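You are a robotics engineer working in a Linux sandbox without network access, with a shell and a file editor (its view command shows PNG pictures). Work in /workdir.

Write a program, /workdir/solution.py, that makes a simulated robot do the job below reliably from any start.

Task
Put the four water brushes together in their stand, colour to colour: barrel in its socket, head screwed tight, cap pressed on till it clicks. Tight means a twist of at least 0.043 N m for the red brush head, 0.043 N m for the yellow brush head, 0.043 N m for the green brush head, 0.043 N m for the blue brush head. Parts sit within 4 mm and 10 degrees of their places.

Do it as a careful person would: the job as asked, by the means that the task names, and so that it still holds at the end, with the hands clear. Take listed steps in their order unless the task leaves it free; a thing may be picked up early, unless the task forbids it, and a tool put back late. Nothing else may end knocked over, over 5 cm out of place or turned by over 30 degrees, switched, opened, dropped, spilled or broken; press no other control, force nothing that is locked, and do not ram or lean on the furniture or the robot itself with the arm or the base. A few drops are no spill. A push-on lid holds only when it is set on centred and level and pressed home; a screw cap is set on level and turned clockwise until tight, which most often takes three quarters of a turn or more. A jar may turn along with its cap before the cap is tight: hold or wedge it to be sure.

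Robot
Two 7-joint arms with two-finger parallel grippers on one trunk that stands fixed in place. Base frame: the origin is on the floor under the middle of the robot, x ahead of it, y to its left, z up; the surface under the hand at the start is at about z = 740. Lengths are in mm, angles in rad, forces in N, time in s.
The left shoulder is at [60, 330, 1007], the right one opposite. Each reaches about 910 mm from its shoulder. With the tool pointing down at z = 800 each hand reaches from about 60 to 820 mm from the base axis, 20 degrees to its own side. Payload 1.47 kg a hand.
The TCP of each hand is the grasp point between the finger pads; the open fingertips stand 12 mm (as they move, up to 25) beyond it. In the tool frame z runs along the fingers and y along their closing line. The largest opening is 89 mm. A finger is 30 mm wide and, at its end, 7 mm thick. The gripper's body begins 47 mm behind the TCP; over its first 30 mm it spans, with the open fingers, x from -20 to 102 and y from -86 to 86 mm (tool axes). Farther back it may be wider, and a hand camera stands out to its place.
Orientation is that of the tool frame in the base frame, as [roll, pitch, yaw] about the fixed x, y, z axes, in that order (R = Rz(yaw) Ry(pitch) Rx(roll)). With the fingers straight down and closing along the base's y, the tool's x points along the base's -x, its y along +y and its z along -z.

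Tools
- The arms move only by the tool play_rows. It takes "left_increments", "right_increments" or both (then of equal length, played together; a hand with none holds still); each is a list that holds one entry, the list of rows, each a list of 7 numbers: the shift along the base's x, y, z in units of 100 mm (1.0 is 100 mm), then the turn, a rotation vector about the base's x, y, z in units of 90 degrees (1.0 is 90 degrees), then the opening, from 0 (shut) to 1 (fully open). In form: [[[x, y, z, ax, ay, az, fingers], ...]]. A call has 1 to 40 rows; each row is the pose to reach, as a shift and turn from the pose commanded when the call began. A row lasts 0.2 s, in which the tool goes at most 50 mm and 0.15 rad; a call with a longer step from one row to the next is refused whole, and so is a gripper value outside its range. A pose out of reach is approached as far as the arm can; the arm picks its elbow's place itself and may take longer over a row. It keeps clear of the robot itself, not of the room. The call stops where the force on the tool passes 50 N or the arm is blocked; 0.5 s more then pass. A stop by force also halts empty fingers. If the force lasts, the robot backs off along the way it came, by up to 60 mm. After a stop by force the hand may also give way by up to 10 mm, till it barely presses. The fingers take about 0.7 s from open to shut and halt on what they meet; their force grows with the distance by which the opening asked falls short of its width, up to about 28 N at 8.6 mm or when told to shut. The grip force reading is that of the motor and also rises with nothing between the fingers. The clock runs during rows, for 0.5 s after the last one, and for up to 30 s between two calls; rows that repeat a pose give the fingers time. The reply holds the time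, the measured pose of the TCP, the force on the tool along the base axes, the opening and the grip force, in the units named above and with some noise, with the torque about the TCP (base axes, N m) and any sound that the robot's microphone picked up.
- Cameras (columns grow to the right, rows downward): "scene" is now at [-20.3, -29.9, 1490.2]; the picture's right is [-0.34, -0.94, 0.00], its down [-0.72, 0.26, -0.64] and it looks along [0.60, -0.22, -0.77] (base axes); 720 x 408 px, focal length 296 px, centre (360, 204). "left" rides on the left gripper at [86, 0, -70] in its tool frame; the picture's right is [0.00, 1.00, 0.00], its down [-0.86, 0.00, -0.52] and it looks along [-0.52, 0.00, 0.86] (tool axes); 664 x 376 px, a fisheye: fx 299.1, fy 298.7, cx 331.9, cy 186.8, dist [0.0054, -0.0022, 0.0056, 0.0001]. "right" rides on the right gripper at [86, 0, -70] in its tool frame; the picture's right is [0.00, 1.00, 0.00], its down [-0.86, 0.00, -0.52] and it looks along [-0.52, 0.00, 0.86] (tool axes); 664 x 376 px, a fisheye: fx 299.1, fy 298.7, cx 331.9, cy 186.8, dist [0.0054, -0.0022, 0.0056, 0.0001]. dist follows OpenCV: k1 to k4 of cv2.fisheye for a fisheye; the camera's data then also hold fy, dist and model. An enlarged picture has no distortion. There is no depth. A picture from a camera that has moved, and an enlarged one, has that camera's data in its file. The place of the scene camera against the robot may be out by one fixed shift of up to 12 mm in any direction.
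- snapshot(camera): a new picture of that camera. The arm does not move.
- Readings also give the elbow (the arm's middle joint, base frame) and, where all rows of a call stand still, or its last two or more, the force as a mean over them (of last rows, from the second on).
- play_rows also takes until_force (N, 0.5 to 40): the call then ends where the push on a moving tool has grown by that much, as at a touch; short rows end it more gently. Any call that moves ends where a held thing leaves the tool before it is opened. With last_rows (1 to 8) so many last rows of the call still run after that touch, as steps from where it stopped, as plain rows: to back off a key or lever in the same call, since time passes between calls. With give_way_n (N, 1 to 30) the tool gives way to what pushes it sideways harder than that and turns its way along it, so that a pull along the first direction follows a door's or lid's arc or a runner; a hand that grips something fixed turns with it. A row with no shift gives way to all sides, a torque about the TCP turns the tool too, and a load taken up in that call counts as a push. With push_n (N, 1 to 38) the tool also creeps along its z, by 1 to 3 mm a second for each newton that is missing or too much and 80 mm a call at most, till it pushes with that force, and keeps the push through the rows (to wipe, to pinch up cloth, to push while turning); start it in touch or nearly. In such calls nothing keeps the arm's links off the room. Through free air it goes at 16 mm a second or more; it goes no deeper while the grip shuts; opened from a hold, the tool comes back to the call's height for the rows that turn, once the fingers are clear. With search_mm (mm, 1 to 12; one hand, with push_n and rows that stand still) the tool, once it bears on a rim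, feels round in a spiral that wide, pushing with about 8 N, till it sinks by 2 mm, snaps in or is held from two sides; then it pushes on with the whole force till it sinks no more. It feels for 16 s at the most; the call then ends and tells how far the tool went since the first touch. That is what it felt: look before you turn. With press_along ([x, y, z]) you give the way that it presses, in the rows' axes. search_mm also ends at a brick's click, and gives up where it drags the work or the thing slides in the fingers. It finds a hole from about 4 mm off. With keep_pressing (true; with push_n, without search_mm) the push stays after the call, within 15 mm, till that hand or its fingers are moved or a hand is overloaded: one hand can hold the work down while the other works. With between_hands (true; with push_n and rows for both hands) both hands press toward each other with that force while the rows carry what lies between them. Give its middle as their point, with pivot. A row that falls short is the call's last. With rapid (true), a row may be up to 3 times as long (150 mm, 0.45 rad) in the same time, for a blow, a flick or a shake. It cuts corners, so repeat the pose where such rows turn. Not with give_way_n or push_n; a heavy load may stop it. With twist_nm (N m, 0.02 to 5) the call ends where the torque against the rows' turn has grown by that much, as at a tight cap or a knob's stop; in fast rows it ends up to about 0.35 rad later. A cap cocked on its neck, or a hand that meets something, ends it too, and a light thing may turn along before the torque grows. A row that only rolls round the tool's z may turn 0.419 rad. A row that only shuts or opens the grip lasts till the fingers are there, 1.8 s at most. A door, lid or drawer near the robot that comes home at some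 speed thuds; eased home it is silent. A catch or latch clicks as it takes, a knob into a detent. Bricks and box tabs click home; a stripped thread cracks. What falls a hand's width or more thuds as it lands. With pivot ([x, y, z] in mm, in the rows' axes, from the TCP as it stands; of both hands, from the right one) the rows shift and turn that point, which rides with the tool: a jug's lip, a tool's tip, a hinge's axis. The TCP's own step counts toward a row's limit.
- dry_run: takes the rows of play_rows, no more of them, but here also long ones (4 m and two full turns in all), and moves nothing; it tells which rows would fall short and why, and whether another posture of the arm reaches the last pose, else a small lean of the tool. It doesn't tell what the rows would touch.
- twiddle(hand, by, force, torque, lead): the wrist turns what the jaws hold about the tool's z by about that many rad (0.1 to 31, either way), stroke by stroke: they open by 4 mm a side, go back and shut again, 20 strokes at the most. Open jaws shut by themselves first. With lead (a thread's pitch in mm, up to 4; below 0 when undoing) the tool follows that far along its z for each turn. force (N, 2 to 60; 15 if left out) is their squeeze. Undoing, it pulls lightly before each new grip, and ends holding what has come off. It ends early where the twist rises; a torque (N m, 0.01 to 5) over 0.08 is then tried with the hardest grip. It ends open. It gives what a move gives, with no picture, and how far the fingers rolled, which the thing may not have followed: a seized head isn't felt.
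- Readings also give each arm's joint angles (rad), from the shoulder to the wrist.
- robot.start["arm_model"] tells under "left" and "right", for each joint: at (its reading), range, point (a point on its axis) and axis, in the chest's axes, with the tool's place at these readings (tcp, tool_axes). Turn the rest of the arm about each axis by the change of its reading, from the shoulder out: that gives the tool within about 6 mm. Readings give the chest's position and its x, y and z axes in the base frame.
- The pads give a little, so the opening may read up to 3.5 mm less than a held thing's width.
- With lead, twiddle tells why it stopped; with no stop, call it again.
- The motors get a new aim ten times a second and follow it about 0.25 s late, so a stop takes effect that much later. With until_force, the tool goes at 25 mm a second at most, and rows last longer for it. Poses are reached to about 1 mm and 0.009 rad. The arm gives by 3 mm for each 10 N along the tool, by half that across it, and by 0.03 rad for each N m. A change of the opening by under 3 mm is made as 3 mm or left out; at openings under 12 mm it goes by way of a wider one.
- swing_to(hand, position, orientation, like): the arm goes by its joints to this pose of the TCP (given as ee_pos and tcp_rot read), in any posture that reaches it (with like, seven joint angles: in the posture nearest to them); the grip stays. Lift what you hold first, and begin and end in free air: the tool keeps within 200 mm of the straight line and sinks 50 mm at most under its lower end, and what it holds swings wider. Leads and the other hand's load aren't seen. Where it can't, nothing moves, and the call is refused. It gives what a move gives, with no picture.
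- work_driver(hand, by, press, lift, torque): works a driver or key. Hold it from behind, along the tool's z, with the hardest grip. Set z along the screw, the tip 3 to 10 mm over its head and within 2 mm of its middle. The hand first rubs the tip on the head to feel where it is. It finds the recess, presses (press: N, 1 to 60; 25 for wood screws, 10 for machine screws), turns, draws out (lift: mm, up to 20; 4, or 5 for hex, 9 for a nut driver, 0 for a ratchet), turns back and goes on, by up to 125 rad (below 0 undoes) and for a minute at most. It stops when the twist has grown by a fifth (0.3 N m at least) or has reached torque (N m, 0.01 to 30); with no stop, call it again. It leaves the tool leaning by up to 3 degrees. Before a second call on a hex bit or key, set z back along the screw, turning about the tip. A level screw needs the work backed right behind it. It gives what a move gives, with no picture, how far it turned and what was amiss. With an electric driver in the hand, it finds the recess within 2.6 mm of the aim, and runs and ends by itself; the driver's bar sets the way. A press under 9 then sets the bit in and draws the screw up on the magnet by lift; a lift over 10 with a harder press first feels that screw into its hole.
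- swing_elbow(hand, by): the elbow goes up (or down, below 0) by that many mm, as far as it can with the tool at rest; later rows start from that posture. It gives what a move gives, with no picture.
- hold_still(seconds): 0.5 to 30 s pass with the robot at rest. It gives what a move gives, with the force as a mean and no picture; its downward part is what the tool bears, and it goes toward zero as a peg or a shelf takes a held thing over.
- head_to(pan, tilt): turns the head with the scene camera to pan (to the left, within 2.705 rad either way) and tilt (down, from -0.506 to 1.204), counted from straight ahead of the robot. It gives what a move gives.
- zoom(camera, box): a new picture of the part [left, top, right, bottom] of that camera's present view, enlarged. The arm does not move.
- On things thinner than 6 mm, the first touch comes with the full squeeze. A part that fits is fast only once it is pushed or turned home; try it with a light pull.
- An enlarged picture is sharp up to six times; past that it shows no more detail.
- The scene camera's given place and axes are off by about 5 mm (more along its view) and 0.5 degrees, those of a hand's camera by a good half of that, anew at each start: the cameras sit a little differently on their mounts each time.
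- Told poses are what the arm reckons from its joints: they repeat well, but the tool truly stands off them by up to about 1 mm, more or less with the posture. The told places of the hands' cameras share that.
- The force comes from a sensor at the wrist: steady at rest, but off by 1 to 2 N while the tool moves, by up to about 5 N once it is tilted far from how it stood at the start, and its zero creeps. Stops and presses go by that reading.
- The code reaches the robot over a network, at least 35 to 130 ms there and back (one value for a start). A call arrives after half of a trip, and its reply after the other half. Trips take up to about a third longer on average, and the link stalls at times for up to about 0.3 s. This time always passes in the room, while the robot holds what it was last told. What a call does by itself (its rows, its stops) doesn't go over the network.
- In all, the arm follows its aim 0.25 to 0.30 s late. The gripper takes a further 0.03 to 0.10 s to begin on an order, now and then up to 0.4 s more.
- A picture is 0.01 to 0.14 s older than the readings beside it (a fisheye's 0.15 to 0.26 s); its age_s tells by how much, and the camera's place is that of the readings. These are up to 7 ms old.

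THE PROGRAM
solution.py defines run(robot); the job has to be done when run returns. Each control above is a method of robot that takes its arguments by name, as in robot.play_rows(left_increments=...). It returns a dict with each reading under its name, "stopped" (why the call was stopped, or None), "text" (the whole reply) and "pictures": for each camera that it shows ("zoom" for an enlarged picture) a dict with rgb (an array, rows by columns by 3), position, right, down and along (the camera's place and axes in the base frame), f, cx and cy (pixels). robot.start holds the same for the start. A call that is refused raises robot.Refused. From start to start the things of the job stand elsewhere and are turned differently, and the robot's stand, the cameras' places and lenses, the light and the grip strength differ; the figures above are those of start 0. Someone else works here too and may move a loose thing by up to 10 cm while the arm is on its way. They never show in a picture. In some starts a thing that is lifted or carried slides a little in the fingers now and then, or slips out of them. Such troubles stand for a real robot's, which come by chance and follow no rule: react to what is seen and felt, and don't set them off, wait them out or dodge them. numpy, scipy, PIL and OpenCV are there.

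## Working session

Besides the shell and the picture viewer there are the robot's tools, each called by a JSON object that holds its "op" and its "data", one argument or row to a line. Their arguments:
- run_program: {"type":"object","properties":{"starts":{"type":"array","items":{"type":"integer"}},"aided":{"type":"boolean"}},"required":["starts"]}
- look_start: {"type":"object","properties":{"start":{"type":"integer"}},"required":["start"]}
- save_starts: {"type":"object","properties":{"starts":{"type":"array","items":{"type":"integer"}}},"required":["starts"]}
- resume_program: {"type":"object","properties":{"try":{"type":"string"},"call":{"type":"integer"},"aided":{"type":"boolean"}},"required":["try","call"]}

Start 0 reads:
time: 0.0
left_ee_pos: [391.1, -24.6, 1092.3]
left_tcp_rot: [3.142, 0.0, 3.141]
left_contact_force: [0.0, 0.0, 0.0]
left_torque: [0.0, 0.0, 0.0]
left_gripper_width: 88.8
left_gripper_force: 0.1
left_joint angles: [0.686, 0.026, 0.136, 1.649, -0.003, 1.464, -2.318]
left_elbow: [102.0, 287.1, 1299.0]
right_ee_pos: [398.3, -420.3, 1077.4]
right_tcp_rot: [-3.14, 0.0, 3.142]
right_contact_force: [0.0, 0.0, 0.0]
right_torque: [0.0, 0.0, 0.0]
right_gripper_width: 88.8
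right_gripper_force: 0.1
right_joint angles: [-1.066, -0.559, 0.599, 2.133, 0.304, 1.489, 2.574]
right_elbow: [29.0, -212.0, 1278.0]
chest position: [0.0, -0.1, 1006.8]
chest axes: [[1.0, 0.0, 0.0], [0.0, 1.0, 0.0], [0.0, 0.0, 1.0]]
head pan, tilt: [-0.351, 0.873]
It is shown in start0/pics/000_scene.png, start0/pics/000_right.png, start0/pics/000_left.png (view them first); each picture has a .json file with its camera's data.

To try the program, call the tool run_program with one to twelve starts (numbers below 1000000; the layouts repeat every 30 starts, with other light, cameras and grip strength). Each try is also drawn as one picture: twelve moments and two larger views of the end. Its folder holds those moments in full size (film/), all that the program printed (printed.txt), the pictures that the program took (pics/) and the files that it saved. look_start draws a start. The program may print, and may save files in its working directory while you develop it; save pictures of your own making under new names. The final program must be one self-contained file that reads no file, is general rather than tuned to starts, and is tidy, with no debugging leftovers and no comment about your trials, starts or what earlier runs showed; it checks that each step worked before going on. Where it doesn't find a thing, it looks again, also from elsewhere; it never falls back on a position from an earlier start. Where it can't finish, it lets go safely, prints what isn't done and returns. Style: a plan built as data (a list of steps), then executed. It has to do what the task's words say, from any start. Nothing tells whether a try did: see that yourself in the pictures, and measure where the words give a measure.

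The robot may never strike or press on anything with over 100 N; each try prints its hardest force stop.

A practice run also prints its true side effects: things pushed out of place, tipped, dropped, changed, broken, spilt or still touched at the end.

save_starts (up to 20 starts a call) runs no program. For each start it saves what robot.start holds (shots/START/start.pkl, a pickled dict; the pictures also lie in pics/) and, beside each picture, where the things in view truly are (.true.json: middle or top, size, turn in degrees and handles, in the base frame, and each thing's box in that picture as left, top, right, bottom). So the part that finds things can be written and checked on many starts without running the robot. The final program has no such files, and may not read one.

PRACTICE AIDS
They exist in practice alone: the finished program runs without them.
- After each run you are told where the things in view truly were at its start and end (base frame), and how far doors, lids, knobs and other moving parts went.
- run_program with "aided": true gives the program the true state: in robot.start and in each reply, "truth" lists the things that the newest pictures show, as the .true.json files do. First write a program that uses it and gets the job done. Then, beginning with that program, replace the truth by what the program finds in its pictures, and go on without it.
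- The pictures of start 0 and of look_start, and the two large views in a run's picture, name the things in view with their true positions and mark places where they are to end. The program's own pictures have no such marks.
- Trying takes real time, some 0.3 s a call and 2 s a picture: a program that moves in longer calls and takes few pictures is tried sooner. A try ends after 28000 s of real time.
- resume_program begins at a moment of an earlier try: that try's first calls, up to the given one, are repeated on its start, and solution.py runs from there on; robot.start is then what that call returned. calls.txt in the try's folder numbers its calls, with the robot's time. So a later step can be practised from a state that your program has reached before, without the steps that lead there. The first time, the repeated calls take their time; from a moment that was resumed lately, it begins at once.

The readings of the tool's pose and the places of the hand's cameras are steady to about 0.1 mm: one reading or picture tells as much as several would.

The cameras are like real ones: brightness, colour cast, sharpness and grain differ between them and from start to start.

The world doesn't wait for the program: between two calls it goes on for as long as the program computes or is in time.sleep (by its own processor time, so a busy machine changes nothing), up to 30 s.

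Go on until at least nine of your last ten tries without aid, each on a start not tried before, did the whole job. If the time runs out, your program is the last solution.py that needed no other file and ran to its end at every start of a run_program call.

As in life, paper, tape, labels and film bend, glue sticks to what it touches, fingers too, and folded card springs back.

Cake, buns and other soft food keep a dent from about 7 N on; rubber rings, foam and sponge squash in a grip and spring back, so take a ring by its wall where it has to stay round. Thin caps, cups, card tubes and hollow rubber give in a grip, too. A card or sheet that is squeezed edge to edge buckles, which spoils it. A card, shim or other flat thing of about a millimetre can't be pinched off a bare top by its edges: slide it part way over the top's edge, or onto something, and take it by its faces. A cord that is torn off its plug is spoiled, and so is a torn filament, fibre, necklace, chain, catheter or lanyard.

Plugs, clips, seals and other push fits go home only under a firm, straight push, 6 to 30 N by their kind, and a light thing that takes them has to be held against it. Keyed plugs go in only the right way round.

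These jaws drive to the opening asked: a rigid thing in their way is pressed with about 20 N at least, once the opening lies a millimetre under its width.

```bash
cd /workdir; ls -laR . | head -50; cat start0/pics/*.json; nproc; free -g; python3 -c "import cv2, scipy, numpy; print(cv2.__version__, scipy.__version__, numpy.__version__)"
```

```text
.:
total 16
drwxr-xr-x  4 agent agent 4096 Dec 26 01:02 .
drwxr-xr-x 22 root  root  4096 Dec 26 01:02 ..
drwxr-xr-x  2 agent agent 4096 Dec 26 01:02 pics
drwxr-xr-x  3 agent agent 4096 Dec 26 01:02 start0

./pics:
total 8
drwxr-xr-x 2 agent agent 4096 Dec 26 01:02 .
drwxr-xr-x 4 agent agent 4096 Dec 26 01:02 ..

./start0:
total 12
drwxr-xr-x 3 agent agent 4096 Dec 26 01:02 .
drwxr-xr-x 4 agent agent 4096 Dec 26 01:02 ..
drwxr-xr-x 2 agent agent 4096 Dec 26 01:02 pics

./start0/pics:
total 1196
drwxr-xr-x 2 agent agent   4096 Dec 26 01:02 .
drwxr-xr-x 3 agent agent   4096 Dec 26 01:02 ..
-rw-r--r-- 1 agent agent    268 Jan  1  1970 000_left.json
-rw-r--r-- 1 agent agent 382901 Jan  1  1970 000_left.png
-rw-r--r-- 1 agent agent    270 Jan  1  1970 000_right.json
-rw-r--r-- 1 agent agent 345759 Jan  1  1970 000_right.png
-rw-r--r-- 1 agent agent    197 Jan  1  1970 000_scene.json
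-rw-r--r-- 1 agent agent 469884 Jan  1  1970 000_scene.png
{"position": [304.4, -24.3, 1163.1], "right": [-0.001, 1.0, 0.0004], "down": [0.8545, 0.0006, 0.5195], "along": [0.5195, 0.0009, -0.8545], "f": 299.1, "cx": 331.9, "cy": 186.8, "fy": 298.7, "dist": [0.0054, -0.0022, 0.0056, 0.0001], "model": "fisheye", "age_s": 0.218}{"position": [311.6, -419.7, 1146.9], "right": [-0.0009, 1.0, -0.0003], "down": [0.8546, 0.0009, 0.5193], "along": [0.5193, 0.0002, -0.8546], "f": 299.1, "cx": 331.9, "cy": 186.8, "fy": 298.7, "dist": [0.0054, -0.0022, 0.0056, 0.0001], "model": "fisheye", "age_s": 0.23}{"position": [-20.3, -29.9, 1490.2], "right": [-0.3432, -0.9393, 0.0], "down": [-0.7194, 0.2629, -0.6429], "along": [0.6039, -0.2207, -0.7659], "f": 295.8, "cx": 360.0, "cy": 204.0, "age_s": 0.039}2
               total        used        free      shared  buff/cache   available
Mem:               3           0           3           0           0           3
Swap:              0           0           0
4.12.0 1.16.1 2.3.5
```

View /workdir/start0/pics/000_scene.png

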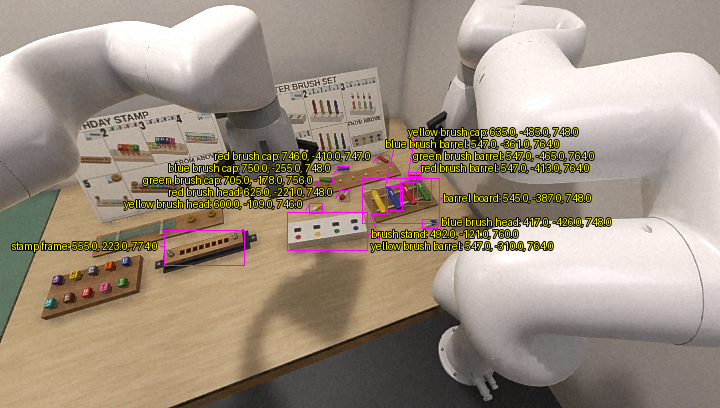

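View /workdir/start0/pics/000_right.png

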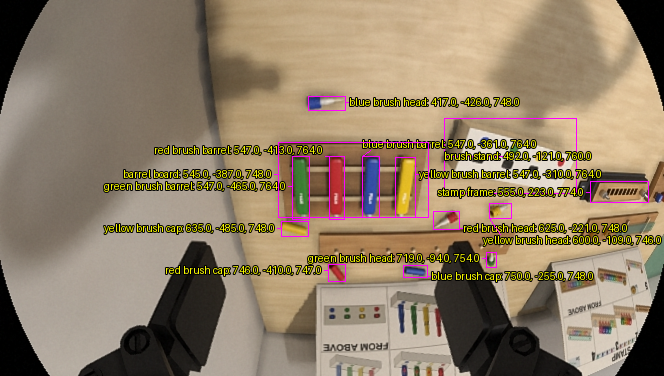

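View /workdir/start0/pics/000_left.png

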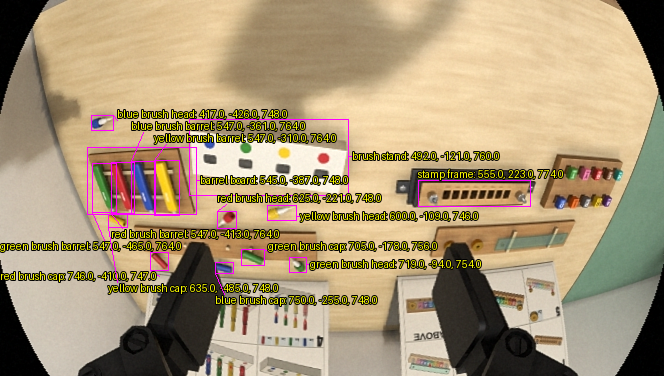

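{"op": "save_starts", "data": {
  "starts": [0,1,2,3,4,5,6,7,8,9,10,11,12,13,14,15,16,17,18,19]
}}

```text
shots/0: start.pkl, pics/000_scene.true.json, pics/000_right.true.json, pics/000_left.true.json
shots/1: start.pkl, pics/000_scene.true.json, pics/000_right.true.json, pics/000_left.true.json
shots/2: start.pkl, pics/000_scene.true.json, pics/000_right.true.json, pics/000_left.true.json
shots/3: start.pkl, pics/000_scene.true.json, pics/000_right.true.json, pics/000_left.true.json
shots/4: start.pkl, pics/000_scene.true.json, pics/000_right.true.json, pics/000_left.true.json
shots/5: start.pkl, pics/000_scene.true.json, pics/000_right.true.json, pics/000_left.true.json
shots/6: start.pkl, pics/000_scene.true.json, pics/000_right.true.json, pics/000_left.true.json
shots/7: start.pkl, pics/000_scene.true.json, pics/000_right.true.json, pics/000_left.true.json
shots/8: start.pkl, pics/000_scene.true.json, pics/000_right.true.json, pics/000_left.true.json
shots/9: start.pkl, pics/000_scene.true.json, pics/000_right.true.json, pics/000_left.true.json
shots/10: start.pkl, pics/000_scene.true.json, pics/000_right.true.json, pics/000_left.true.json
shots/11: start.pkl, pics/000_scene.true.json, pics/000_right.true.json, pics/000_left.true.json
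shots/12: start.pkl, pics/000_scene.true.json, pics/000_right.true.json, pics/000_left.true.json
shots/13: start.pkl, pics/000_scene.true.json, pics/000_right.true.json, pics/000_left.true.json
shots/14: start.pkl, pics/000_scene.true.json, pics/000_right.true.json, pics/000_left.true.json
shots/15: start.pkl, pics/000_scene.true.json, pics/000_right.true.json, pics/000_left.true.json
shots/16: start.pkl, pics/000_scene.true.json, pics/000_right.true.json, pics/000_left.true.json
shots/17: start.pkl, pics/000_scene.true.json, pics/000_right.true.json, pics/000_left.true.json
shots/18: start.pkl, pics/000_scene.true.json, pics/000_right.true.json, pics/000_left.true.json
shots/19: start.pkl, pics/000_scene.true.json, pics/000_right.true.json, pics/000_left.true.json
```

{"op": "look_start", "data": {
  "start": 1
}}

```text
time: 0.0
left_ee_pos: [462.7, -13.1, 1050.0]
left_tcp_rot: [3.141, 0.004, 3.138]
left_contact_force: [0.0, 0.0, 0.0]
left_torque: [0.0, 0.0, 0.0]
left_gripper_width: 88.8
left_gripper_force: 0.0
left_joint angles: [0.538, 0.173, 0.188, 1.595, -0.035, 1.374, -2.416]
left_elbow: [141.9, 270.0, 1286.9]
right_ee_pos: [301.1, -387.9, 1072.6]
right_tcp_rot: [-3.138, 0.002, 3.138]
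right_contact_force: [0.0, 0.0, 0.0]
right_torque: [0.0, 0.0, 0.0]
right_gripper_width: 88.8
right_gripper_force: 0.1
right_joint angles: [-1.056, -0.951, 0.469, 2.365, 0.377, 1.662, 2.414]
right_elbow: [-24.1, -134.0, 1215.0]
chest position: [0.1, 0.0, 1006.9]
chest axes: [[1.0, 0.0, 0.0], [0.0, 1.0, 0.0], [0.0, 0.0, 1.0]]
head pan, tilt: [-0.293, 0.92]
pictures: runs/002_start1/pics/000_scene.png, runs/002_start1/pics/000_right.png, runs/002_start1/pics/000_left.png
```

{"op": "save_starts", "data": {
  "starts": [20,21,22,23,24,25,26,27,28,29]
}}

```text
shots/20: start.pkl, pics/000_scene.true.json, pics/000_right.true.json, pics/000_left.true.json
shots/21: start.pkl, pics/000_scene.true.json, pics/000_right.true.json, pics/000_left.true.json
shots/22: start.pkl, pics/000_scene.true.json, pics/000_right.true.json, pics/000_left.true.json
shots/23: start.pkl, pics/000_scene.true.json, pics/000_right.true.json, pics/000_left.true.json
shots/24: start.pkl, pics/000_scene.true.json, pics/000_right.true.json, pics/000_left.true.json
shots/25: start.pkl, pics/000_scene.true.json, pics/000_right.true.json, pics/000_left.true.json
shots/26: start.pkl, pics/000_scene.true.json, pics/000_right.true.json, pics/000_left.true.json
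shots/27: start.pkl, pics/000_scene.true.json, pics/000_right.true.json, pics/000_left.true.json
shots/28: start.pkl, pics/000_scene.true.json, pics/000_right.true.json, pics/000_left.true.json
shots/29: start.pkl, pics/000_scene.true.json, pics/000_right.true.json, pics/000_left.true.json
```

```bash
cd /workdir; cat shots/0/pics/000_scene.true.json; echo; cat shots/0/pics/000_right.true.json; echo; python3 -c "
import pickle
d=pickle.load(open('shots/0/start.pkl','rb'))
for k,v in d.items():
    if k=='pictures':
        for c,p in v.items(): print(c,{a:(b.shape if a=='rgb' else b) for a,b in p.items()})
    else: print(k,repr(v))
"
```

```text
{"time_s": 0.0, "things": [{"name": "brush stand", "centre": [492.0, -121.0, 760.0], "size": [230.0, 72.0, 40.0], "yaw": -99.0, "tilt": 0, "foot_top_z": [740.0, 780.0], "box": [287, 212, 367, 250]}, {"name": "red brush barrel", "centre": [547.0, -413.0, 764.0], "size": [20.0, 14.0, 103.0], "yaw": -90.0, "tilt": 90, "foot_top_z": [757.0, 771.0], "box": [400, 182, 417, 205]}, {"name": "yellow brush barrel", "centre": [547.0, -310.0, 764.0], "size": [20.0, 14.0, 103.0], "yaw": -90.0, "tilt": 90, "foot_top_z": [757.0, 771.0], "box": [371, 189, 387, 214]}, {"name": "green brush barrel", "centre": [547.0, -465.0, 764.0], "size": [20.0, 14.0, 103.0], "yaw": -90.0, "tilt": 90, "foot_top_z": [757.0, 771.0], "box": [413, 178, 431, 201]}, {"name": "blue brush barrel", "centre": [547.0, -361.0, 764.0], "size": [20.0, 14.0, 103.0], "yaw": -90.0, "tilt": 90, "foot_top_z": [757.0, 771.0], "box": [385, 186, 402, 210]}, {"name": "red brush head", "centre": [625.0, -221.0, 748.0], "size": [17.0, 17.0, 49.0], "yaw": -123.0, "tilt": 93, "foot_top_z": [737.0, 759.0], "box": [339, 190, 349, 201]}, {"name": "red brush cap", "centre": [746.0, -410.0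, 747.0], "size": [15.0, 15.0, 44.0], "yaw": -62.0, "tilt": 90, "foot_top_z": [738.0, 757.0], "box": [377, 155, 389, 163]}, {"name": "yellow brush head", "centre": [600.0, -109.0, 746.0], "size": [17.0, 17.0, 49.0], "yaw": 69.0, "tilt": 103, "foot_top_z": [731.0, 761.0], "box": [309, 203, 322, 213]}, {"name": "yellow brush cap", "centre": [635.0, -485.0, 748.0], "size": [15.0, 15.0, 44.0], "yaw": -19.0, "tilt": 90, "foot_top_z": [738.0, 757.0], "box": [408, 172, 421, 176]}, {"name": "green brush head", "centre": [719.0, -94.0, 754.0], "size": [17.0, 17.0, 49.0], "yaw": 15.0, "tilt": 75, "foot_top_z": [740.0, 769.0]}, {"name": "green brush cap", "centre": [705.0, -178.0, 756.0], "size": [15.0, 15.0, 44.0], "yaw": 131.0, "tilt": 90, "foot_top_z": [749.0, 764.0], "box": [319, 177, 332, 183]}, {"name": "blue brush head", "centre": [417.0, -426.0, 748.0], "size": [17.0, 17.0, 49.0], "yaw": 97.0, "tilt": 93, "foot_top_z": [738.0, 758.0], "box": [422, 219, 437, 228]}, {"name": "blue brush cap", "centre": [750.0, -255.0, 748.0], "size": [15.0, 15.0, 44.0], "yaw": -14.0, "tilt": 90, "foot_top_z": [738.0, 758.0], "box": [337, 166, 349, 171]}, {"name": "barrel board", "centre": [545.0, -387.0, 748.0], "size": [220.0, 130.0, 17.0], "yaw": -90.0, "tilt": 0, "foot_top_z": [740.0, 757.0], "box": [362, 178, 439, 223]}, {"name": "stamp frame", "centre": [555.0, 223.0, 774.0], "size": [210.0, 44.0, 43.0], "yaw": -90.0, "tilt": 0, "foot_top_z": [752.0, 795.0], "box": [164, 230, 244, 265]}]}
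{"time_s": 0.0, "things": [{"name": "brush stand", "centre": [492.0, -121.0, 760.0], "size": [230.0, 72.0, 40.0], "yaw": -99.0, "tilt": 0, "foot_top_z": [740.0, 780.0], "box": [444, 118, 576, 193]}, {"name": "red brush barrel", "centre": [547.0, -413.0, 764.0], "size": [20.0, 14.0, 103.0], "yaw": -90.0, "tilt": 90, "foot_top_z": [757.0, 771.0], "box": [329, 156, 344, 219]}, {"name": "yellow brush barrel", "centre": [547.0, -310.0, 764.0], "size": [20.0, 14.0, 103.0], "yaw": -90.0, "tilt": 90, "foot_top_z": [757.0, 771.0], "box": [395, 157, 415, 217]}, {"name": "green brush barrel", "centre": [547.0, -465.0, 764.0], "size": [20.0, 14.0, 103.0], "yaw": -90.0, "tilt": 90, "foot_top_z": [757.0, 771.0], "box": [292, 156, 309, 219]}, {"name": "blue brush barrel", "centre": [547.0, -361.0, 764.0], "size": [20.0, 14.0, 103.0], "yaw": -90.0, "tilt": 90, "foot_top_z": [757.0, 771.0], "box": [362, 156, 379, 217]}, {"name": "red brush head", "centre": [625.0, -221.0, 748.0], "size": [17.0, 17.0, 49.0], "yaw": -123.0, "tilt": 93, "foot_top_z": [737.0, 759.0], "box": [433, 211, 459, 229]}, {"name": "red brush cap", "centre": [746.0, -410.0, 747.0], "size": [15.0, 15.0, 44.0], "yaw": -62.0, "tilt": 90, "foot_top_z": [738.0, 757.0], "box": [328, 264, 345, 281]}, {"name": "yellow brush head", "centre": [600.0, -109.0, 746.0], "size": [17.0, 17.0, 49.0], "yaw": 69.0, "tilt": 103, "foot_top_z": [731.0, 761.0], "box": [489, 203, 511, 218]}, {"name": "yellow brush cap", "centre": [635.0, -485.0, 748.0], "size": [15.0, 15.0, 44.0], "yaw": -19.0, "tilt": 90, "foot_top_z": [738.0, 757.0], "box": [281, 221, 308, 236]}, {"name": "green brush head", "centre": [719.0, -94.0, 754.0], "size": [17.0, 17.0, 49.0], "yaw": 15.0, "tilt": 75, "foot_top_z": [740.0, 769.0], "box": [486, 252, 496, 267]}, {"name":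 "green brush cap", "centre": [705.0, -178.0, 756.0], "size": [15.0, 15.0, 44.0], "yaw": 131.0, "tilt": 90, "foot_top_z": [749.0, 764.0]}, {"name": "blue brush head", "centre": [417.0, -426.0, 748.0], "size": [17.0, 17.0, 49.0], "yaw": 97.0, "tilt": 93, "foot_top_z": [738.0, 758.0], "box": [308, 96, 345, 110]}, {"name": "blue brush cap", "centre": [750.0, -255.0, 748.0], "size": [15.0, 15.0, 44.0], "yaw": -14.0, "tilt": 90, "foot_top_z": [738.0, 758.0], "box": [403, 265, 427, 277]}, {"name": "barrel board", "centre": [545.0, -387.0, 748.0], "size": [220.0, 130.0, 17.0], "yaw": -90.0, "tilt": 0, "foot_top_z": [740.0, 757.0], "box": [278, 142, 428, 217]}, {"name": "stamp frame", "centre": [555.0, 223.0, 774.0], "size": [210.0, 44.0, 43.0], "yaw": -90.0, "tilt": 0, "foot_top_z": [752.0, 795.0], "box": [590, 181, 648, 202]}]}
stopped None
text 'time: 0.0\nleft_ee_pos: [391.1, -24.6, 1092.3]\nleft_tcp_rot: [3.142, 0.0, 3.141]\nleft_contact_force: [0.0, 0.0, 0.0]\nleft_torque: [0.0, 0.0, 0.0]\nleft_gripper_width: 88.8\nleft_gripper_force: 0.1\nleft_joint angles: [0.686, 0.026, 0.136, 1.649, -0.003, 1.464, -2.318]\nleft_elbow: [102.0, 287.1, 1299.0]\nright_ee_pos: [398.3, -420.3, 1077.4]\nright_tcp_rot: [-3.14, 0.0, 3.142]\nright_contact_force: [0.0, 0.0, 0.0]\nright_torque: [0.0, 0.0, 0.0]\nright_gripper_width: 88.8\nright_gripper_force: 0.1\nright_joint angles: [-1.066, -0.559, 0.599, 2.133, 0.304, 1.489, 2.574]\nright_elbow: [29.0, -212.0, 1278.0]\nchest position: [0.0, -0.1, 1006.8]\nchest axes: [[1.0, 0.0, 0.0], [0.0, 1.0, 0.0], [0.0, 0.0, 1.0]]\nhead pan, tilt: [-0.351, 0.873]'
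time 0.0
left_ee_pos [391.1, -24.6, 1092.3]
left_tcp_rot [3.142, 0.0, 3.141]
left_contact_force [0.0, 0.0, 0.0]
left_torque [0.0, 0.0, 0.0]
left_gripper_width 88.8
left_gripper_force 0.1
left_joint angles [0.686, 0.026, 0.136, 1.649, -0.003, 1.464, -2.318]
left_elbow [102.0, 287.1, 1299.0]
right_ee_pos [398.3, -420.3, 1077.4]
right_tcp_rot [-3.14, 0.0, 3.142]
right_contact_force [0.0, 0.0, 0.0]
right_torque [0.0, 0.0, 0.0]
right_gripper_width 88.8
right_gripper_force 0.1
right_joint angles [-1.066, -0.559, 0.599, 2.133, 0.304, 1.489, 2.574]
right_elbow [29.0, -212.0, 1278.0]
chest position [0.0, -0.1, 1006.8]
chest axes [[1.0, 0.0, 0.0], [0.0, 1.0, 0.0], [0.0, 0.0, 1.0]]
head pan, tilt [-0.351, 0.873]
scene {'position': array([ -20.3,  -29.9, 1490.2]), 'right': array([-0.3432, -0.9393,  0.    ]), 'down': array([-0.7194,  0.2629, -0.6429]), 'along': array([ 0.6039, -0.2207, -0.7659]), 'f': 295.8, 'cx': 360.0, 'cy': 204.0, 'age_s': 0.039, 'rgb': (408, 720, 3)}
right {'position': array([ 311.6, -419.7, 1146.9]), 'right': array([-9.e-04,  1.e+00, -3.e-04]), 'down': array([0.8546, 0.0009, 0.5193]), 'along': array([ 5.193e-01,  2.000e-04, -8.546e-01]), 'f': 299.1, 'cx': 331.9, 'cy': 186.8, 'fy': 298.7, 'dist': array([ 0.0054, -0.0022,  0.0056,  0.0001]), 'model': 'fisheye', 'age_s': 0.23, 'rgb': (376, 664, 3)}
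left {'position': array([ 304.4,  -24.3, 1163.1]), 'right': array([-1.e-03,  1.e+00,  4.e-04]), 'down': array([8.545e-01, 6.000e-04, 5.195e-01]), 'along': array([ 0.5195,  0.0009, -0.8545]), 'f': 299.1, 'cx': 331.9, 'cy': 186.8, 'fy': 298.7, 'dist': array([ 0.0054, -0.0022,  0.0056,  0.0001]), 'model': 'fisheye', 'age_s': 0.218, 'rgb': (376, 664, 3)}
arm_model {'left': {'at': [0.68522, 0.02688, 0.13701, 1.65021, -0.00384, 1.46485, -2.31832], 'range': [[-3.05433, 3.05433], [-2.02458, 2.05949], [-3.05433, 3.05433], [-0.05236, 3.15905], [-3.05433, 3.05433], [-1.65806, 3.10669], [-3.05433, 3.05433]], 'point': [[60.0, 330.0, 0.0], [60.0, 330.0, 0.0], [66.1, 325.0, 292.9], [101.8, 286.6, 291.5], [339.3, 31.2, 332.3], [339.3, 31.2, 332.3], [391.0, -24.5, 235.3]], 'axis': [[0.0, 0.0, -1.0], [0.6328, 0.7743, 0.0], [-0.0207, 0.017, -0.9996], [0.7326, 0.6807, -0.0037], [-0.6766, 0.7287, 0.1058], [0.7328, 0.6804, 0.0002], [-0.0001, -0.0001, 1.0]], 'slides': [False, False, False, False, False, False, False], 'tcp': [391.1, -24.5, 85.5], 'tool_axes': [[-1.0, -0.0008, -0.0001], [-0.0008, 1.0, 0.0001], [0.0001, 0.0001, -1.0]]}, 'right': {'at': [-1.06709, -0.55816, 0.59935, 2.13209, 0.30351, 1.48894, 2.57366], 'range': [[-3.05433, 3.05433], [-2.02458, 2.05949], [-3.05433, 3.05433], [-0.05236, 3.15905], [-3.05433, 3.05433], [-1.65806, 3.10669], [-3.05433, 3.05433]], 'point': [[60.0, -330.0, 0.0], [60.0, -330.0, 0.0], [-14.9, -194.1, 248.5], [28.8, -212.0, 271.5], [334.2, -379.1, 317.3], [334.2, -379.1, 317.3], [398.3, -420.1, 220.4]], 'axis': [[0.0, 0.0, 1.0], [0.8758, 0.4826, 0.0], [-0.2556, 0.4639, 0.8482], [0.4922, 0.8176, -0.2988], [0.8405, -0.5357, -0.0813], [0.5374, 0.8433, -0.001], [-0.0001, -0.0011, -1.0]], 'slides': [False, False, False, False, False, False, False], 'tcp': [398.3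, -420.2, 70.6], 'tool_axes': [[-1.0, -0.0005, 0.0001], [-0.0005, 1.0, -0.0011], [-0.0001, -0.0011, -1.0]]}}
```

View /workdir/runs/002_start1/pics/000_right.png

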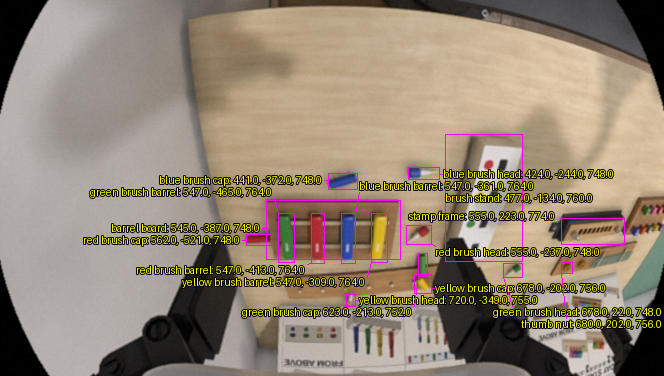

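View /workdir/runs/002_start1/pics/000_scene.png

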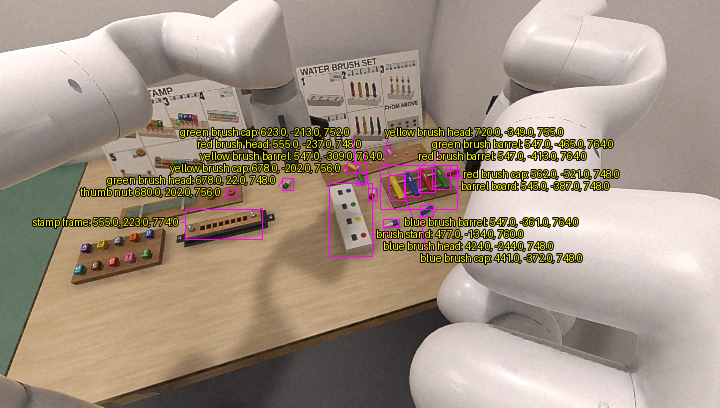

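```bash
cd /workdir; mkdir -p dev; cat > dev/truth.py <<'E'
import json,glob,pickle
def truth(s):
    T={}
    for c in ['scene','right','left']:
        d=json.load(open(f'/workdir/shots/{s}/pics/000_{c}.true.json'))
        for t in d['things']:
            T.setdefault(t['name'],t)
    return T
def start(s):
    return pickle.load(open(f'/workdir/shots/{s}/start.pkl','rb'))
if __name__=='__main__':
    for s in range(30):
        T=truth(s); d=start(s)
        print('---',s,d['left_ee_pos'],d['right_ee_pos'],d['chest position'])
        print('  '+' | '.join(f"{n.replace('brush ','')} {[int(v) for v in t['centre']]} y{t['yaw']:.0f} t{t['tilt']}" for n,t in T.items() if 'stamp' not in n and 'thumb' not in n and ('brush' in n or 'board' in n)))
E
python3 dev/truth.py
```

```text
--- 0 [391.1, -24.6, 1092.3] [398.3, -420.3, 1077.4] [0.0, -0.1, 1006.8]
  stand [492, -121, 760] y-99 t0 | red barrel [547, -413, 764] y-90 t90 | yellow barrel [547, -310, 764] y-90 t90 | green barrel [547, -465, 764] y-90 t90 | blue barrel [547, -361, 764] y-90 t90 | red head [625, -221, 748] y-123 t93 | red cap [746, -410, 747] y-62 t90 | yellow head [600, -109, 746] y69 t103 | yellow cap [635, -485, 748] y-19 t90 | green head [719, -94, 754] y15 t75 | green cap [705, -178, 756] y131 t90 | blue head [417, -426, 748] y97 t93 | blue cap [750, -255, 748] y-14 t90 | barrel board [545, -387, 748] y-90 t0
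--- 1 [462.7, -13.1, 1050.0] [301.1, -387.9, 1072.6] [0.1, 0.0, 1006.9]
  stand [477, -134, 760] y-1 t0 | red barrel [547, -413, 764] y-90 t90 | yellow barrel [547, -309, 764] y-90 t90 | green barrel [547, -465, 764] y-90 t90 | blue barrel [547, -361, 764] y-90 t90 | red head [555, -237, 748] y-116 t93 | red cap [562, -521, 748] y-173 t90 | yellow head [720, -349, 755] y-3 t74 | yellow cap [678, -202, 756] y-55 t90 | green head [678, 22, 748] y-41 t93 | green cap [623, -213, 752] y-173 t106 | blue head [424, -244, 748] y92 t93 | blue cap [441, -372, 748] y-162 t90 | barrel board [545, -387, 748] y-90 t0
--- 2 [461.9, -25.6, 1023.3] [412.3, -323.8, 1066.9] [-0.1, -0.1, 1006.8]
  stand [441, -99, 760] y-24 t0 | red barrel [477, -350, 764] y-101 t90 | yellow barrel [496, -247, 764] y-101 t90 | green barrel [467, -401, 764] y-101 t90 | blue barrel [487, -298, 764] y-101 t90 | red head [686, -62, 746] y-63 t103 | red cap [680, -158, 756] y-50 t90 | yellow head [632, -261, 746] y-118 t103 | yellow cap [496, -547, 748] y-104 t90 | green head [613, -149, 748] y-108 t93 | green cap [757, -468, 752] y47 t106 | blue head [633, 52, 748] y34 t93 | blue cap [765, -398, 747] y-180 t90 | barrel board [480, -324, 748] y-101 t0
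--- 3 [462.4, -13.7, 1094.5] [442.5, -463.9, 1042.7] [-0.0, -0.2, 1006.9]
  stand [544, -25, 760] y10 t0 | red barrel [597, -413, 764] y-90 t90 | yellow barrel [597, -309, 764] y-90 t90 | green barrel [597, -465, 764] y-90 t90 | blue barrel [597, -361, 764] y-90 t90 | red head [475, -128, 748] y124 t93 | red cap [561, -547, 748] y31 t90 | yellow head [540, -191, 746] y-153 t103 | yellow cap [657, -208, 747] y-88 t90 | green head [736, 24, 748] y-63 t93 | green cap [798, -289, 748] y155 t90 | blue head [719, -507, 748] y-124 t93 | blue cap [683, -273, 747] y162 t90 | barrel board [595, -387, 748] y-90 t0
--- 4 [390.7, -30.2, 1081.2] [475.4, -434.9, 1065.9] [0.1, 0.2, 1007.1]
  stand [555, -167, 760] y-90 t0 | red barrel [421, -479, 764] y-121 t90 | yellow barrel [475, -390, 764] y-121 t90 | green barrel [395, -524, 764] y-121 t90 | blue barrel [448, -435, 764] y-121 t90 | red head [483, -154, 748] y149 t93 | red cap [438, -254, 747] y-115 t90 | yellow head [641, -404, 751] y-78 t82 | yellow cap [621, -54, 748] y66 t90 | green head [678, -203, 755] y123 t103 | green cap [622, -262, 748] y43 t90 | blue head [470, -284, 748] y-84 t93 | blue cap [753, -119, 748] y86 t90 | barrel board [434, -456, 748] y-121 t0 | peg board [685, -297, 749] y-90 t0
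--- 5 [512.4, -17.9, 1036.9] [360.8, -371.5, 1011.7] [-0.1, 0.1, 1006.9]
  stand [471, -31, 760] y124 t0 | red barrel [558, -345, 764] y-89 t90 | yellow barrel [557, -241, 764] y-89 t90 | green barrel [559, -397, 764] y-89 t90 | blue barrel [557, -293, 764] y-89 t90 | red head [729, 41, 748] y176 t93 | red cap [503, -463, 747] y-168 t90 | yellow head [603, -140, 748] y-56 t93 | yellow cap [666, -442, 748] y-67 t90 | green head [707, -224, 758] y-17 t86 | green cap [579, -503, 747] y24 t90 | blue head [420, -226, 748] y-130 t93 | blue cap [695, -391, 756] y-97 t90 | barrel board [556, -319, 748] y-89 t0 | peg board [685, -198, 749] y-90 t0
--- 6 [462.9, 16.2, 1034.9] [364.1, -285.6, 1101.0] [-0.1, -0.1, 1007.0]
  stand [489, -58, 760] y-144 t0 | red barrel [556, -441, 764] y-87 t90 | yellow barrel [550, -337, 764] y-87 t90 | green barrel [559, -493, 764] y-87 t90 | blue barrel [553, -389, 764] y-87 t90 | red head [797, -58, 748] y170 t93 | red cap [636, -128, 748] y-179 t90 | yellow head [646, -69, 746] y133 t103 | yellow cap [514, -196, 747] y-54 t90 | green head [630, -243, 748] y62 t93 | green cap [793, -234, 748] y-75 t90 | blue head [664, -9, 748] y-123 t93 | blue cap [552, -209, 748] y-177 t90 | barrel board [553, -415, 748] y-87 t0
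--- 7 [453.0, 91.0, 1026.9] [427.2, -363.9, 1036.8] [-0.1, -0.2, 1007.0]
  stand [456, -63, 760] y-157 t0 | red barrel [547, -363, 764] y-90 t90 | yellow barrel [547, -259, 764] y-90 t90 | green barrel [547, -415, 764] y-90 t90 | blue barrel [547, -311, 764] y-90 t90 | red head [750, -317, 748] y-12 t93 | red cap [766, -140, 747] y27 t90 | yellow head [593, -198, 746] y-93 t103 | yellow cap [642, -434, 748] y-4 t90 | green head [662, 32, 748] y-79 t93 | green cap [451, -351, 747] y-71 t90 | blue head [653, -345, 755] y-27 t103 | blue cap [452, -190, 748] y27 t90 | barrel board [545, -337, 748] y-90 t0
--- 8 [463.3, -5.5, 992.0] [308.1, -408.9, 1069.2] [-0.1, 0.1, 1007.0]
  stand [571, -172, 760] y0 t0 | red barrel [647, -414, 764] y-90 t90 | yellow barrel [647, -310, 764] y-90 t90 | green barrel [647, -466, 764] y-90 t90 | blue barrel [647, -362, 764] y-90 t90 | red head [840, -417, 748] y170 t93 | red cap [732, -419, 752] y179 t77 | yellow head [552, -257, 746] y-140 t103 | yellow cap [560, -104, 748] y63 t90 | green head [638, -91, 748] y-110 t93 | green cap [549, -336, 747] y-158 t90 | blue head [628, -1, 746] y65 t103 | blue cap [733, -496, 748] y-88 t90
--- 9 [455.1, 84.6, 993.4] [355.2, -295.7, 1095.2] [0.0, -0.1, 1006.9]
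  stand [546, 44, 760] y-102 t0 | red barrel [500, -331, 764] y-79 t90 | yellow barrel [480, -229, 764] y-79 t90 | green barrel [510, -382, 764] y-79 t90 | blue barrel [490, -280, 764] y-79 t90 | red head [652, 79, 748] y122 t93 | red cap [755, -402, 748] y-84 t90 | yellow head [759, -184, 755] y-171 t103 | yellow cap [695, -241, 753] y124 t109 | green head [697, -193, 752] y-155 t118 | green cap [545, -126, 747] y-91 t90 | blue head [646, 1, 748] y30 t93 | blue cap [507, -121, 747] y-21 t90 | barrel board [494, -305, 748] y-79 t0
--- 10 [390.0, 26.9, 1088.5] [410.6, -339.8, 1013.4] [0.0, -0.1, 1006.8]
  stand [466, 0, 760] y4 t0 | red barrel [469, -397, 764] y-101 t90 | yellow barrel [489, -295, 764] y-101 t90 | green barrel [459, -448, 764] y-101 t90 | blue barrel [479, -346, 764] y-101 t90 | red head [767, -214, 746] y-160 t103 | red cap [596, 66, 748] y122 t90 | yellow head [427, -125, 748] y125 t93 | yellow cap [655, -232, 756] y69 t89 | green head [524, -174, 748] y-36 t93 | green cap [584, -395, 748] y-146 t90 | blue head [670, -167, 755] y68 t103 | blue cap [604, -139, 747] y-80 t90 | barrel board [473, -371, 748] y-101 t0 | peg board [684, -179, 749] y-91 t0
--- 11 [388.1, 51.9, 1074.0] [433.7, -311.6, 1039.5] [-0.1, -0.1, 1006.9]
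  stand [508, -21, 760] y-128 t0 | red barrel [551, -304, 764] y-91 t90 | yellow barrel [553, -200, 764] y-91 t90 | green barrel [551, -356, 764] y-91 t90 | blue barrel [552, -252, 764] y-91 t90 | red head [720, 154, 748] y-9 t93 | red cap [454, -257, 747] y-180 t90 | yellow head [656, -69, 755] y77 t104 | yellow cap [708, -276, 756] y89 t90 | green head [745, -176, 746] y-136 t103 | green cap [695, -186, 756] y84 t90 | blue head [745, -73, 748] y90 t93 | blue cap [658, 88, 747] y129 t90 | barrel board [550, -278, 748] y-91 t0 | peg board [685, -147, 749] y-90 t0
--- 12 [388.3, 48.9, 1074.7] [425.3, -398.4, 1021.1] [0.0, -0.0, 1006.9]
  stand [515, -3, 760] y172 t0 | red barrel [575, -443, 764] y-99 t90 | yellow barrel [590, -341, 764] y-99 t90 | green barrel [567, -495, 764] y-99 t90 | blue barrel [582, -392, 764] y-99 t90 | red head [715, -77, 752] y124 t118 | red cap [499, -232, 748] y-150 t90 | yellow head [728, -412, 755] y-124 t103 | yellow cap [705, -193, 753] y-178 t110 | green head [644, -243, 746] y-124 t103 | green cap [668, -344, 747] y11 t90 | blue head [610, -96, 746] y48 t103 | blue cap [808, -238, 747] y-23 t90 | barrel board [577, -417, 748] y-99 t0 | peg board [746, -255, 749] y-94 t0
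--- 13 [455.3, 83.6, 996.7] [426.3, -292.4, 1019.7] [0.1, 0.2, 1007.0]
  stand [506, -16, 760] y107 t0 | red barrel [428, -333, 764] y-88 t90 | yellow barrel [424, -229, 764] y-88 t90 | green barrel [429, -385, 764] y-88 t90 | blue barrel [426, -281, 764] y-88 t90 | red head [624, -228, 748] y166 t93 | red cap [737, -99, 747] y-29 t90 | yellow head [663, 74, 746] y-42 t103 | yellow cap [713, -356, 756] y102 t90 | green head [755, -178, 746] y-163 t103 | green cap [737, -316, 752] y40 t105 | blue head [599, -306, 746] y-38 t103 | blue cap [614, -118, 748] y-152 t90 | barrel board [425, -307, 748] y-88 t0
--- 14 [457.4, 70.2, 1021.8] [461.4, -322.9, 1041.9] [-0.0, 0.1, 1007.0]
  stand [424, -39, 760] y-38 t0 | red barrel [459, -320, 764] y-103 t90 | yellow barrel [483, -219, 764] y-103 t90 | green barrel [447, -371, 764] y-103 t90 | blue barrel [471, -270, 764] y-103 t90 | red head [597, -194, 746] y-24 t103 | red cap [758, -240, 747] y-25 t90 | yellow head [680, -419, 748] y-167 t93 | yellow cap [748, -372, 747] y-113 t90 | green head [696, -80, 755] y140 t103 | green cap [525, -429, 748] y47 t90 | blue head [746, -27, 746] y-60 t103 | blue cap [747, -132, 748] y-174 t90 | barrel board [464, -295, 748] y-103 t0
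--- 15 [453.6, 91.7, 993.0] [439.1, -389.8, 1021.1] [0.0, -0.0, 1006.9]
  stand [529, -29, 760] y60 t0 | red barrel [597, -363, 764] y-90 t90 | yellow barrel [597, -259, 764] y-90 t90 | green barrel [597, -415, 764] y-90 t90 | blue barrel [597, -311, 764] y-90 t90 | red head [813, -90, 746] y-162 t103 | red cap [812, -284, 747] y140 t90 | yellow head [671, -37, 748] y155 t93 | yellow cap [679, -303, 747] y157 t90 | green head [684, 53, 746] y33 t103 | green cap [734, -417, 748] y-19 t90 | blue head [676, -133, 746] y24 t103 | blue cap [502, -390, 747] y-148 t90 | barrel board [595, -337, 748] y-90 t0
--- 16 [453.8, -91.2, 1051.8] [291.1, -448.0, 1094.8] [-0.0, 0.0, 1006.9]
  stand [574, -172, 760] y-81 t0 | red barrel [443, -491, 764] y-110 t90 | yellow barrel [479, -393, 764] y-110 t90 | green barrel [425, -539, 764] y-110 t90 | blue barrel [461, -442, 764] y-110 t90 | red head [738, -175, 749] y-57 t87 | red cap [666, -544, 747] y110 t90 | yellow head [674, -344, 755] y42 t103 | yellow cap [693, -515, 748] y-109 t90 | green head [397, -257, 748] y-114 t93 | green cap [703, -219, 756] y-12 t90 | blue head [458, -211, 746] y-139 t103 | blue cap [708, -552, 748] y-123 t90 | barrel board [451, -466, 748] y-110 t0 | peg board [685, -297, 749] y-90 t0
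--- 17 [387.7, 54.0, 1100.8] [350.4, -302.3, 1097.6] [-0.1, 0.1, 1007.0]
  stand [495, 23, 760] y-78 t0 | red barrel [472, -331, 764] y-89 t90 | yellow barrel [470, -227, 764] y-89 t90 | green barrel [473, -383, 764] y-89 t90 | blue barrel [471, -279, 764] y-89 t90 | red head [606, 45, 748] y22 t93 | red cap [710, -453, 747] y-12 t90 | yellow head [632, -328, 752] y133 t81 | yellow cap [592, -198, 748] y-67 t90 | green head [757, -94, 746] y72 t103 | green cap [609, -168, 748] y54 t90 | blue head [393, -86, 748] y51 t93 | blue cap [753, 17, 747] y13 t90 | barrel board [470, -305, 748] y-89 t0
--- 18 [387.9, -54.3, 1100.8] [308.1, -401.2, 993.9] [0.1, -0.2, 1007.1]
  stand [491, -156, 760] y-110 t0 | red barrel [482, -473, 764] y-95 t90 | yellow barrel [491, -369, 764] y-95 t90 | green barrel [477, -525, 764] y-95 t90 | blue barrel [486, -421, 764] y-95 t90 | red head [743, -525, 748] y-2 t93 | red cap [635, -323, 753] y-109 t76 | yellow head [606, -130, 748] y126 t93 | yellow cap [762, -311, 747] y142 t90 | green head [646, -414, 752] y-115 t118 | green cap [622, -220, 747] y-93 t90 | blue head [586, -478, 746] y142 t103 | blue cap [518, -608, 748] y-103 t90 | barrel board [483, -447, 748] y-95 t0
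--- 19 [447.2, 118.5, 1023.8] [504.0, -372.5, 1090.3] [-0.2, 0.1, 1006.9]
  stand [518, 53, 760] y-73 t0 | red barrel [524, -343, 764] y-84 t90 | yellow barrel [514, -240, 764] y-84 t90 | green barrel [529, -395, 764] y-84 t90 | blue barrel [519, -291, 764] y-84 t90 | red head [774, -127, 748] y-44 t93 | red cap [697, -115, 756] y140 t90 | yellow head [648, -14, 755] y-105 t103 | yellow cap [774, 81, 748] y-137 t90 | green head [568, -113, 746] y-140 t103 | green cap [631, -142, 747] y-16 t90 | blue head [684, 77, 755] y-117 t103 | blue cap [716, -207, 756] y-168 t90 | barrel board [520, -317, 748] y-84 t0 | peg board [675, -90, 749] y-83 t0
--- 20 [462.7, -9.4, 1011.8] [474.0, -437.1, 1061.5] [0.3, 0.0, 1007.1]
  stand [563, 12, 760] y-107 t0 | red barrel [476, -357, 764] y-87 t90 | yellow barrel [471, -253, 764] y-87 t90 | green barrel [478, -408, 764] y-87 t90 | blue barrel [473, -305, 764] y-87 t90 | red head [732, 41, 748] y-16 t93 | red cap [701, -418, 748] y-98 t90 | yellow head [732, -214, 750] y-48 t85 | yellow cap [637, -345, 753] y136 t74 | green head [396, -109, 748] y-85 t93 | green cap [386, -361, 747] y-69 t90 | blue head [728, -325, 752] y62 t118 | blue cap [738, -271, 752] y48 t77 | barrel board [473, -331, 748] y-87 t0 | peg board [685, -197, 749] y-90 t0
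--- 21 [447.7, 117.5, 1030.1] [438.6, -304.8, 1008.6] [0.1, -0.0, 1006.9]
  stand [622, 42, 760] y-94 t0 | red barrel [597, -313, 764] y-90 t90 | yellow barrel [597, -209, 764] y-90 t90 | green barrel [597, -365, 764] y-90 t90 | blue barrel [597, -261, 764] y-90 t90 | red cap [682, 157, 747] y-29 t90 | yellow head [504, 32, 746] y-121 t103 | yellow cap [697, -385, 747] y-11 t90 | green head [638, -129, 748] y31 t93 | green cap [498, -254, 747] y-55 t90 | blue head [448, -6, 746] y161 t103 | blue cap [801, -358, 748] y160 t90 | barrel board [595, -287, 748] y-90 t0 | peg board [732, -77, 749] y-89 t0
--- 22 [462.7, 8.6, 1011.5] [387.9, -418.5, 1088.6] [0.1, 0.1, 1007.1]
  stand [484, -118, 760] y122 t0 | red barrel [530, -421, 764] y-93 t90 | yellow barrel [535, -317, 764] y-93 t90 | green barrel [527, -473, 764] y-93 t90 | blue barrel [532, -369, 764] y-93 t90 | red head [770, -166, 746] y11 t103 | red cap [655, -318, 756] y102 t90 | yellow head [736, -330, 746] y-6 t103 | yellow cap [678, 46, 747] y158 t90 | green head [667, -264, 755] y161 t103 | green cap [678, -418, 748] y100 t90 | blue head [768, 43, 746] y-1 t103 | blue cap [643, -496, 748] y-74 t90 | barrel board [529, -395, 748] y-93 t0
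--- 23 [461.2, -37.1, 994.9] [373.7, -496.3, 1101.1] [0.1, 0.0, 1007.1]
  stand [610, -141, 760] y92 t0 | red barrel [530, -493, 764] y-73 t90 | yellow barrel [499, -394, 764] y-73 t90 | green barrel [546, -543, 764] y-73 t90 | blue barrel [515, -443, 764] y-73 t90 | red head [697, -35, 748] y-21 t93 | red cap [654, -458, 748] y-121 t90 | yellow head [446, -191, 748] y17 t93 | yellow cap [782, -65, 748] y163 t90 | green head [456, -233, 748] y-166 t93 | green cap [739, -567, 748] y122 t90 | blue head [515, -142, 748] y164 t93 | blue cap [796, -168, 748] y-148 t90 | barrel board [521, -469, 748] y-73 t0
--- 24 [447.9, 116.0, 1042.6] [394.7, -241.0, 1052.2] [-0.1, 0.0, 1007.0]
  stand [490, 10, 760] y-81 t0 | red barrel [554, -392, 764] y-79 t90 | yellow barrel [535, -289, 764] y-79 t90 | green barrel [564, -443, 764] y-79 t90 | blue barrel [545, -341, 764] y-79 t90 | red head [587, -113, 748] y-125 t93 | red cap [743, -106, 747] y-11 t90 | yellow head [729, -171, 752] y-3 t118 | yellow cap [724, 53, 747] y-97 t90 | green head [606, 67, 748] y163 t93 | green cap [656, -46, 756] y-22 t90 | blue head [664, -430, 746] y-169 t103 | blue cap [743, -333, 747] y-106 t90 | barrel board [548, -366, 748] y-79 t0
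--- 25 [454.8, 85.9, 1031.4] [378.3, -266.7, 1072.9] [-0.0, -0.0, 1007.0]
  stand [538, -16, 760] y60 t0 | red barrel [518, -322, 764] y-77 t90 | yellow barrel [495, -221, 764] y-77 t90 | green barrel [529, -373, 764] y-77 t90 | blue barrel [506, -271, 764] y-77 t90 | red head [784, 134, 748] y-160 t93 | red cap [783, 97, 747] y-162 t90 | yellow head [723, 82, 746] y-83 t103 | yellow cap [668, -86, 753] y-136 t74 | green head [768, -238, 751] y-11 t114 | green cap [689, -141, 756] y73 t90 | blue head [687, -193, 755] y-44 t103 | blue cap [706, -287, 756] y-5 t90 | barrel board [511, -297, 748] y-77 t0
--- 26 [456.9, 73.9, 1002.8] [470.4, -346.0, 1057.3] [-0.0, 0.2, 1006.9]
  stand [450, -19, 760] y167 t0 | red barrel [419, -248, 764] y-113 t90 | yellow barrel [460, -153, 764] y-113 t90 | green barrel [398, -296, 764] y-113 t90 | blue barrel [439, -201, 764] y-113 t90 | red head [591, -109, 748] y74 t93 | red cap [758, -115, 748] y-81 t90 | yellow head [666, -354, 755] y-131 t103 | yellow cap [734, -342, 748] y-169 t90 | green head [679, -285, 755] y122 t103 | green cap [632, -487, 748] y-102 t90 | blue head [634, -22, 750] y168 t86 | blue cap [741, -274, 748] y8 t90 | barrel board [428, -224, 748] y-113 t0
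--- 27 [383.5, 80.6, 1095.8] [444.3, -381.3, 1066.2] [-0.0, 0.1, 1006.8]
  stand [553, 11, 760] y178 t0 | red barrel [647, -363, 764] y-90 t90 | yellow barrel [647, -259, 764] y-90 t90 | green barrel [647, -415, 764] y-90 t90 | blue barrel [647, -311, 764] y-90 t90 | red head [740, 71, 748] y-142 t93 | red cap [739, -214, 753] y-168 t108 | yellow head [503, -274, 748] y-73 t93 | yellow cap [845, -310, 748] y-52 t90 | green head [536, -136, 748] y0 t93 | green cap [748, -416, 748] y134 t90 | blue head [843, -163, 746] y-57 t103 | blue cap [726, -61, 747] y-61 t90 | barrel board [645, -337, 748] y-90 t0
--- 28 [389.2, 42.6, 1095.4] [371.8, -275.8, 1089.6] [-0.0, 0.0, 1007.1]
  stand [539, -38, 760] y-86 t0 | red barrel [548, -379, 764] y-90 t90 | yellow barrel [547, -275, 764] y-90 t90 | green barrel [549, -431, 764] y-90 t90 | blue barrel [548, -327, 764] y-90 t90 | red head [629, -111, 748] y-34 t93 | red cap [737, -393, 756] y-16 t90 | yellow head [322, -206, 746] y-38 t103 | yellow cap [710, -114, 756] y-139 t90 | green head [431, -27, 748] y-109 t93 | green cap [617, -200, 747] y129 t90 | blue head [687, 34, 746] y-84 t103 | blue cap [741, -221, 756] y-179 t90 | barrel board [547, -353, 748] y-90 t0
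--- 29 [378.9, 99.0, 1095.3] [420.8, -328.7, 1041.9] [-0.0, -0.1, 1007.1]
  stand [598, -10, 760] y98 t0 | red barrel [481, -305, 764] y-68 t90 | yellow barrel [442, -209, 764] y-68 t90 | green barrel [500, -354, 764] y-68 t90 | blue barrel [461, -257, 764] y-68 t90 | red head [790, 83, 748] y177 t93 | red cap [768, -234, 747] y-178 t90 | yellow head [717, -28, 755] y105 t103 | yellow cap [568, -445, 747] y-50 t90 | green head [714, 65, 748] y11 t93 | green cap [634, -316, 748] y-5 t90 | blue head [757, -261, 746] y13 t103 | blue cap [715, -347, 756] y-74 t90 | barrel board [470, -282, 748] y-68 t0 | peg board [710, -169, 749] y-93 t0
```

```bash
cd /workdir; ls shots/0/pics; cat > solution.py <<'E'
import numpy as np
from PIL import Image
def run(robot):
    n=0
    for cam,box in [("scene",[270,60,400,165]),("scene",[275,150,445,260]),("right",[270,130,440,240]),("right",[310,275,470,376]),("right",[290,80,370,125]),("right",[310,200,520,290]),("left",[190,120,360,230]),("left",[140,270,340,376])]:
        r=robot.zoom(camera=cam,box=box)
        p=r["pictures"]["zoom"]
        print({k:(v.shape if k=='rgb' else v) for k,v in p.items()}, r["time"])
    print(r["text"])
    print([m for m in dir(robot) if not m.startswith('_')])
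E
```

```text
000_left.json
000_left.png
000_left.true.json
000_right.json
000_right.png
000_right.true.json
000_scene.json
000_scene.png
000_scene.true.json
```

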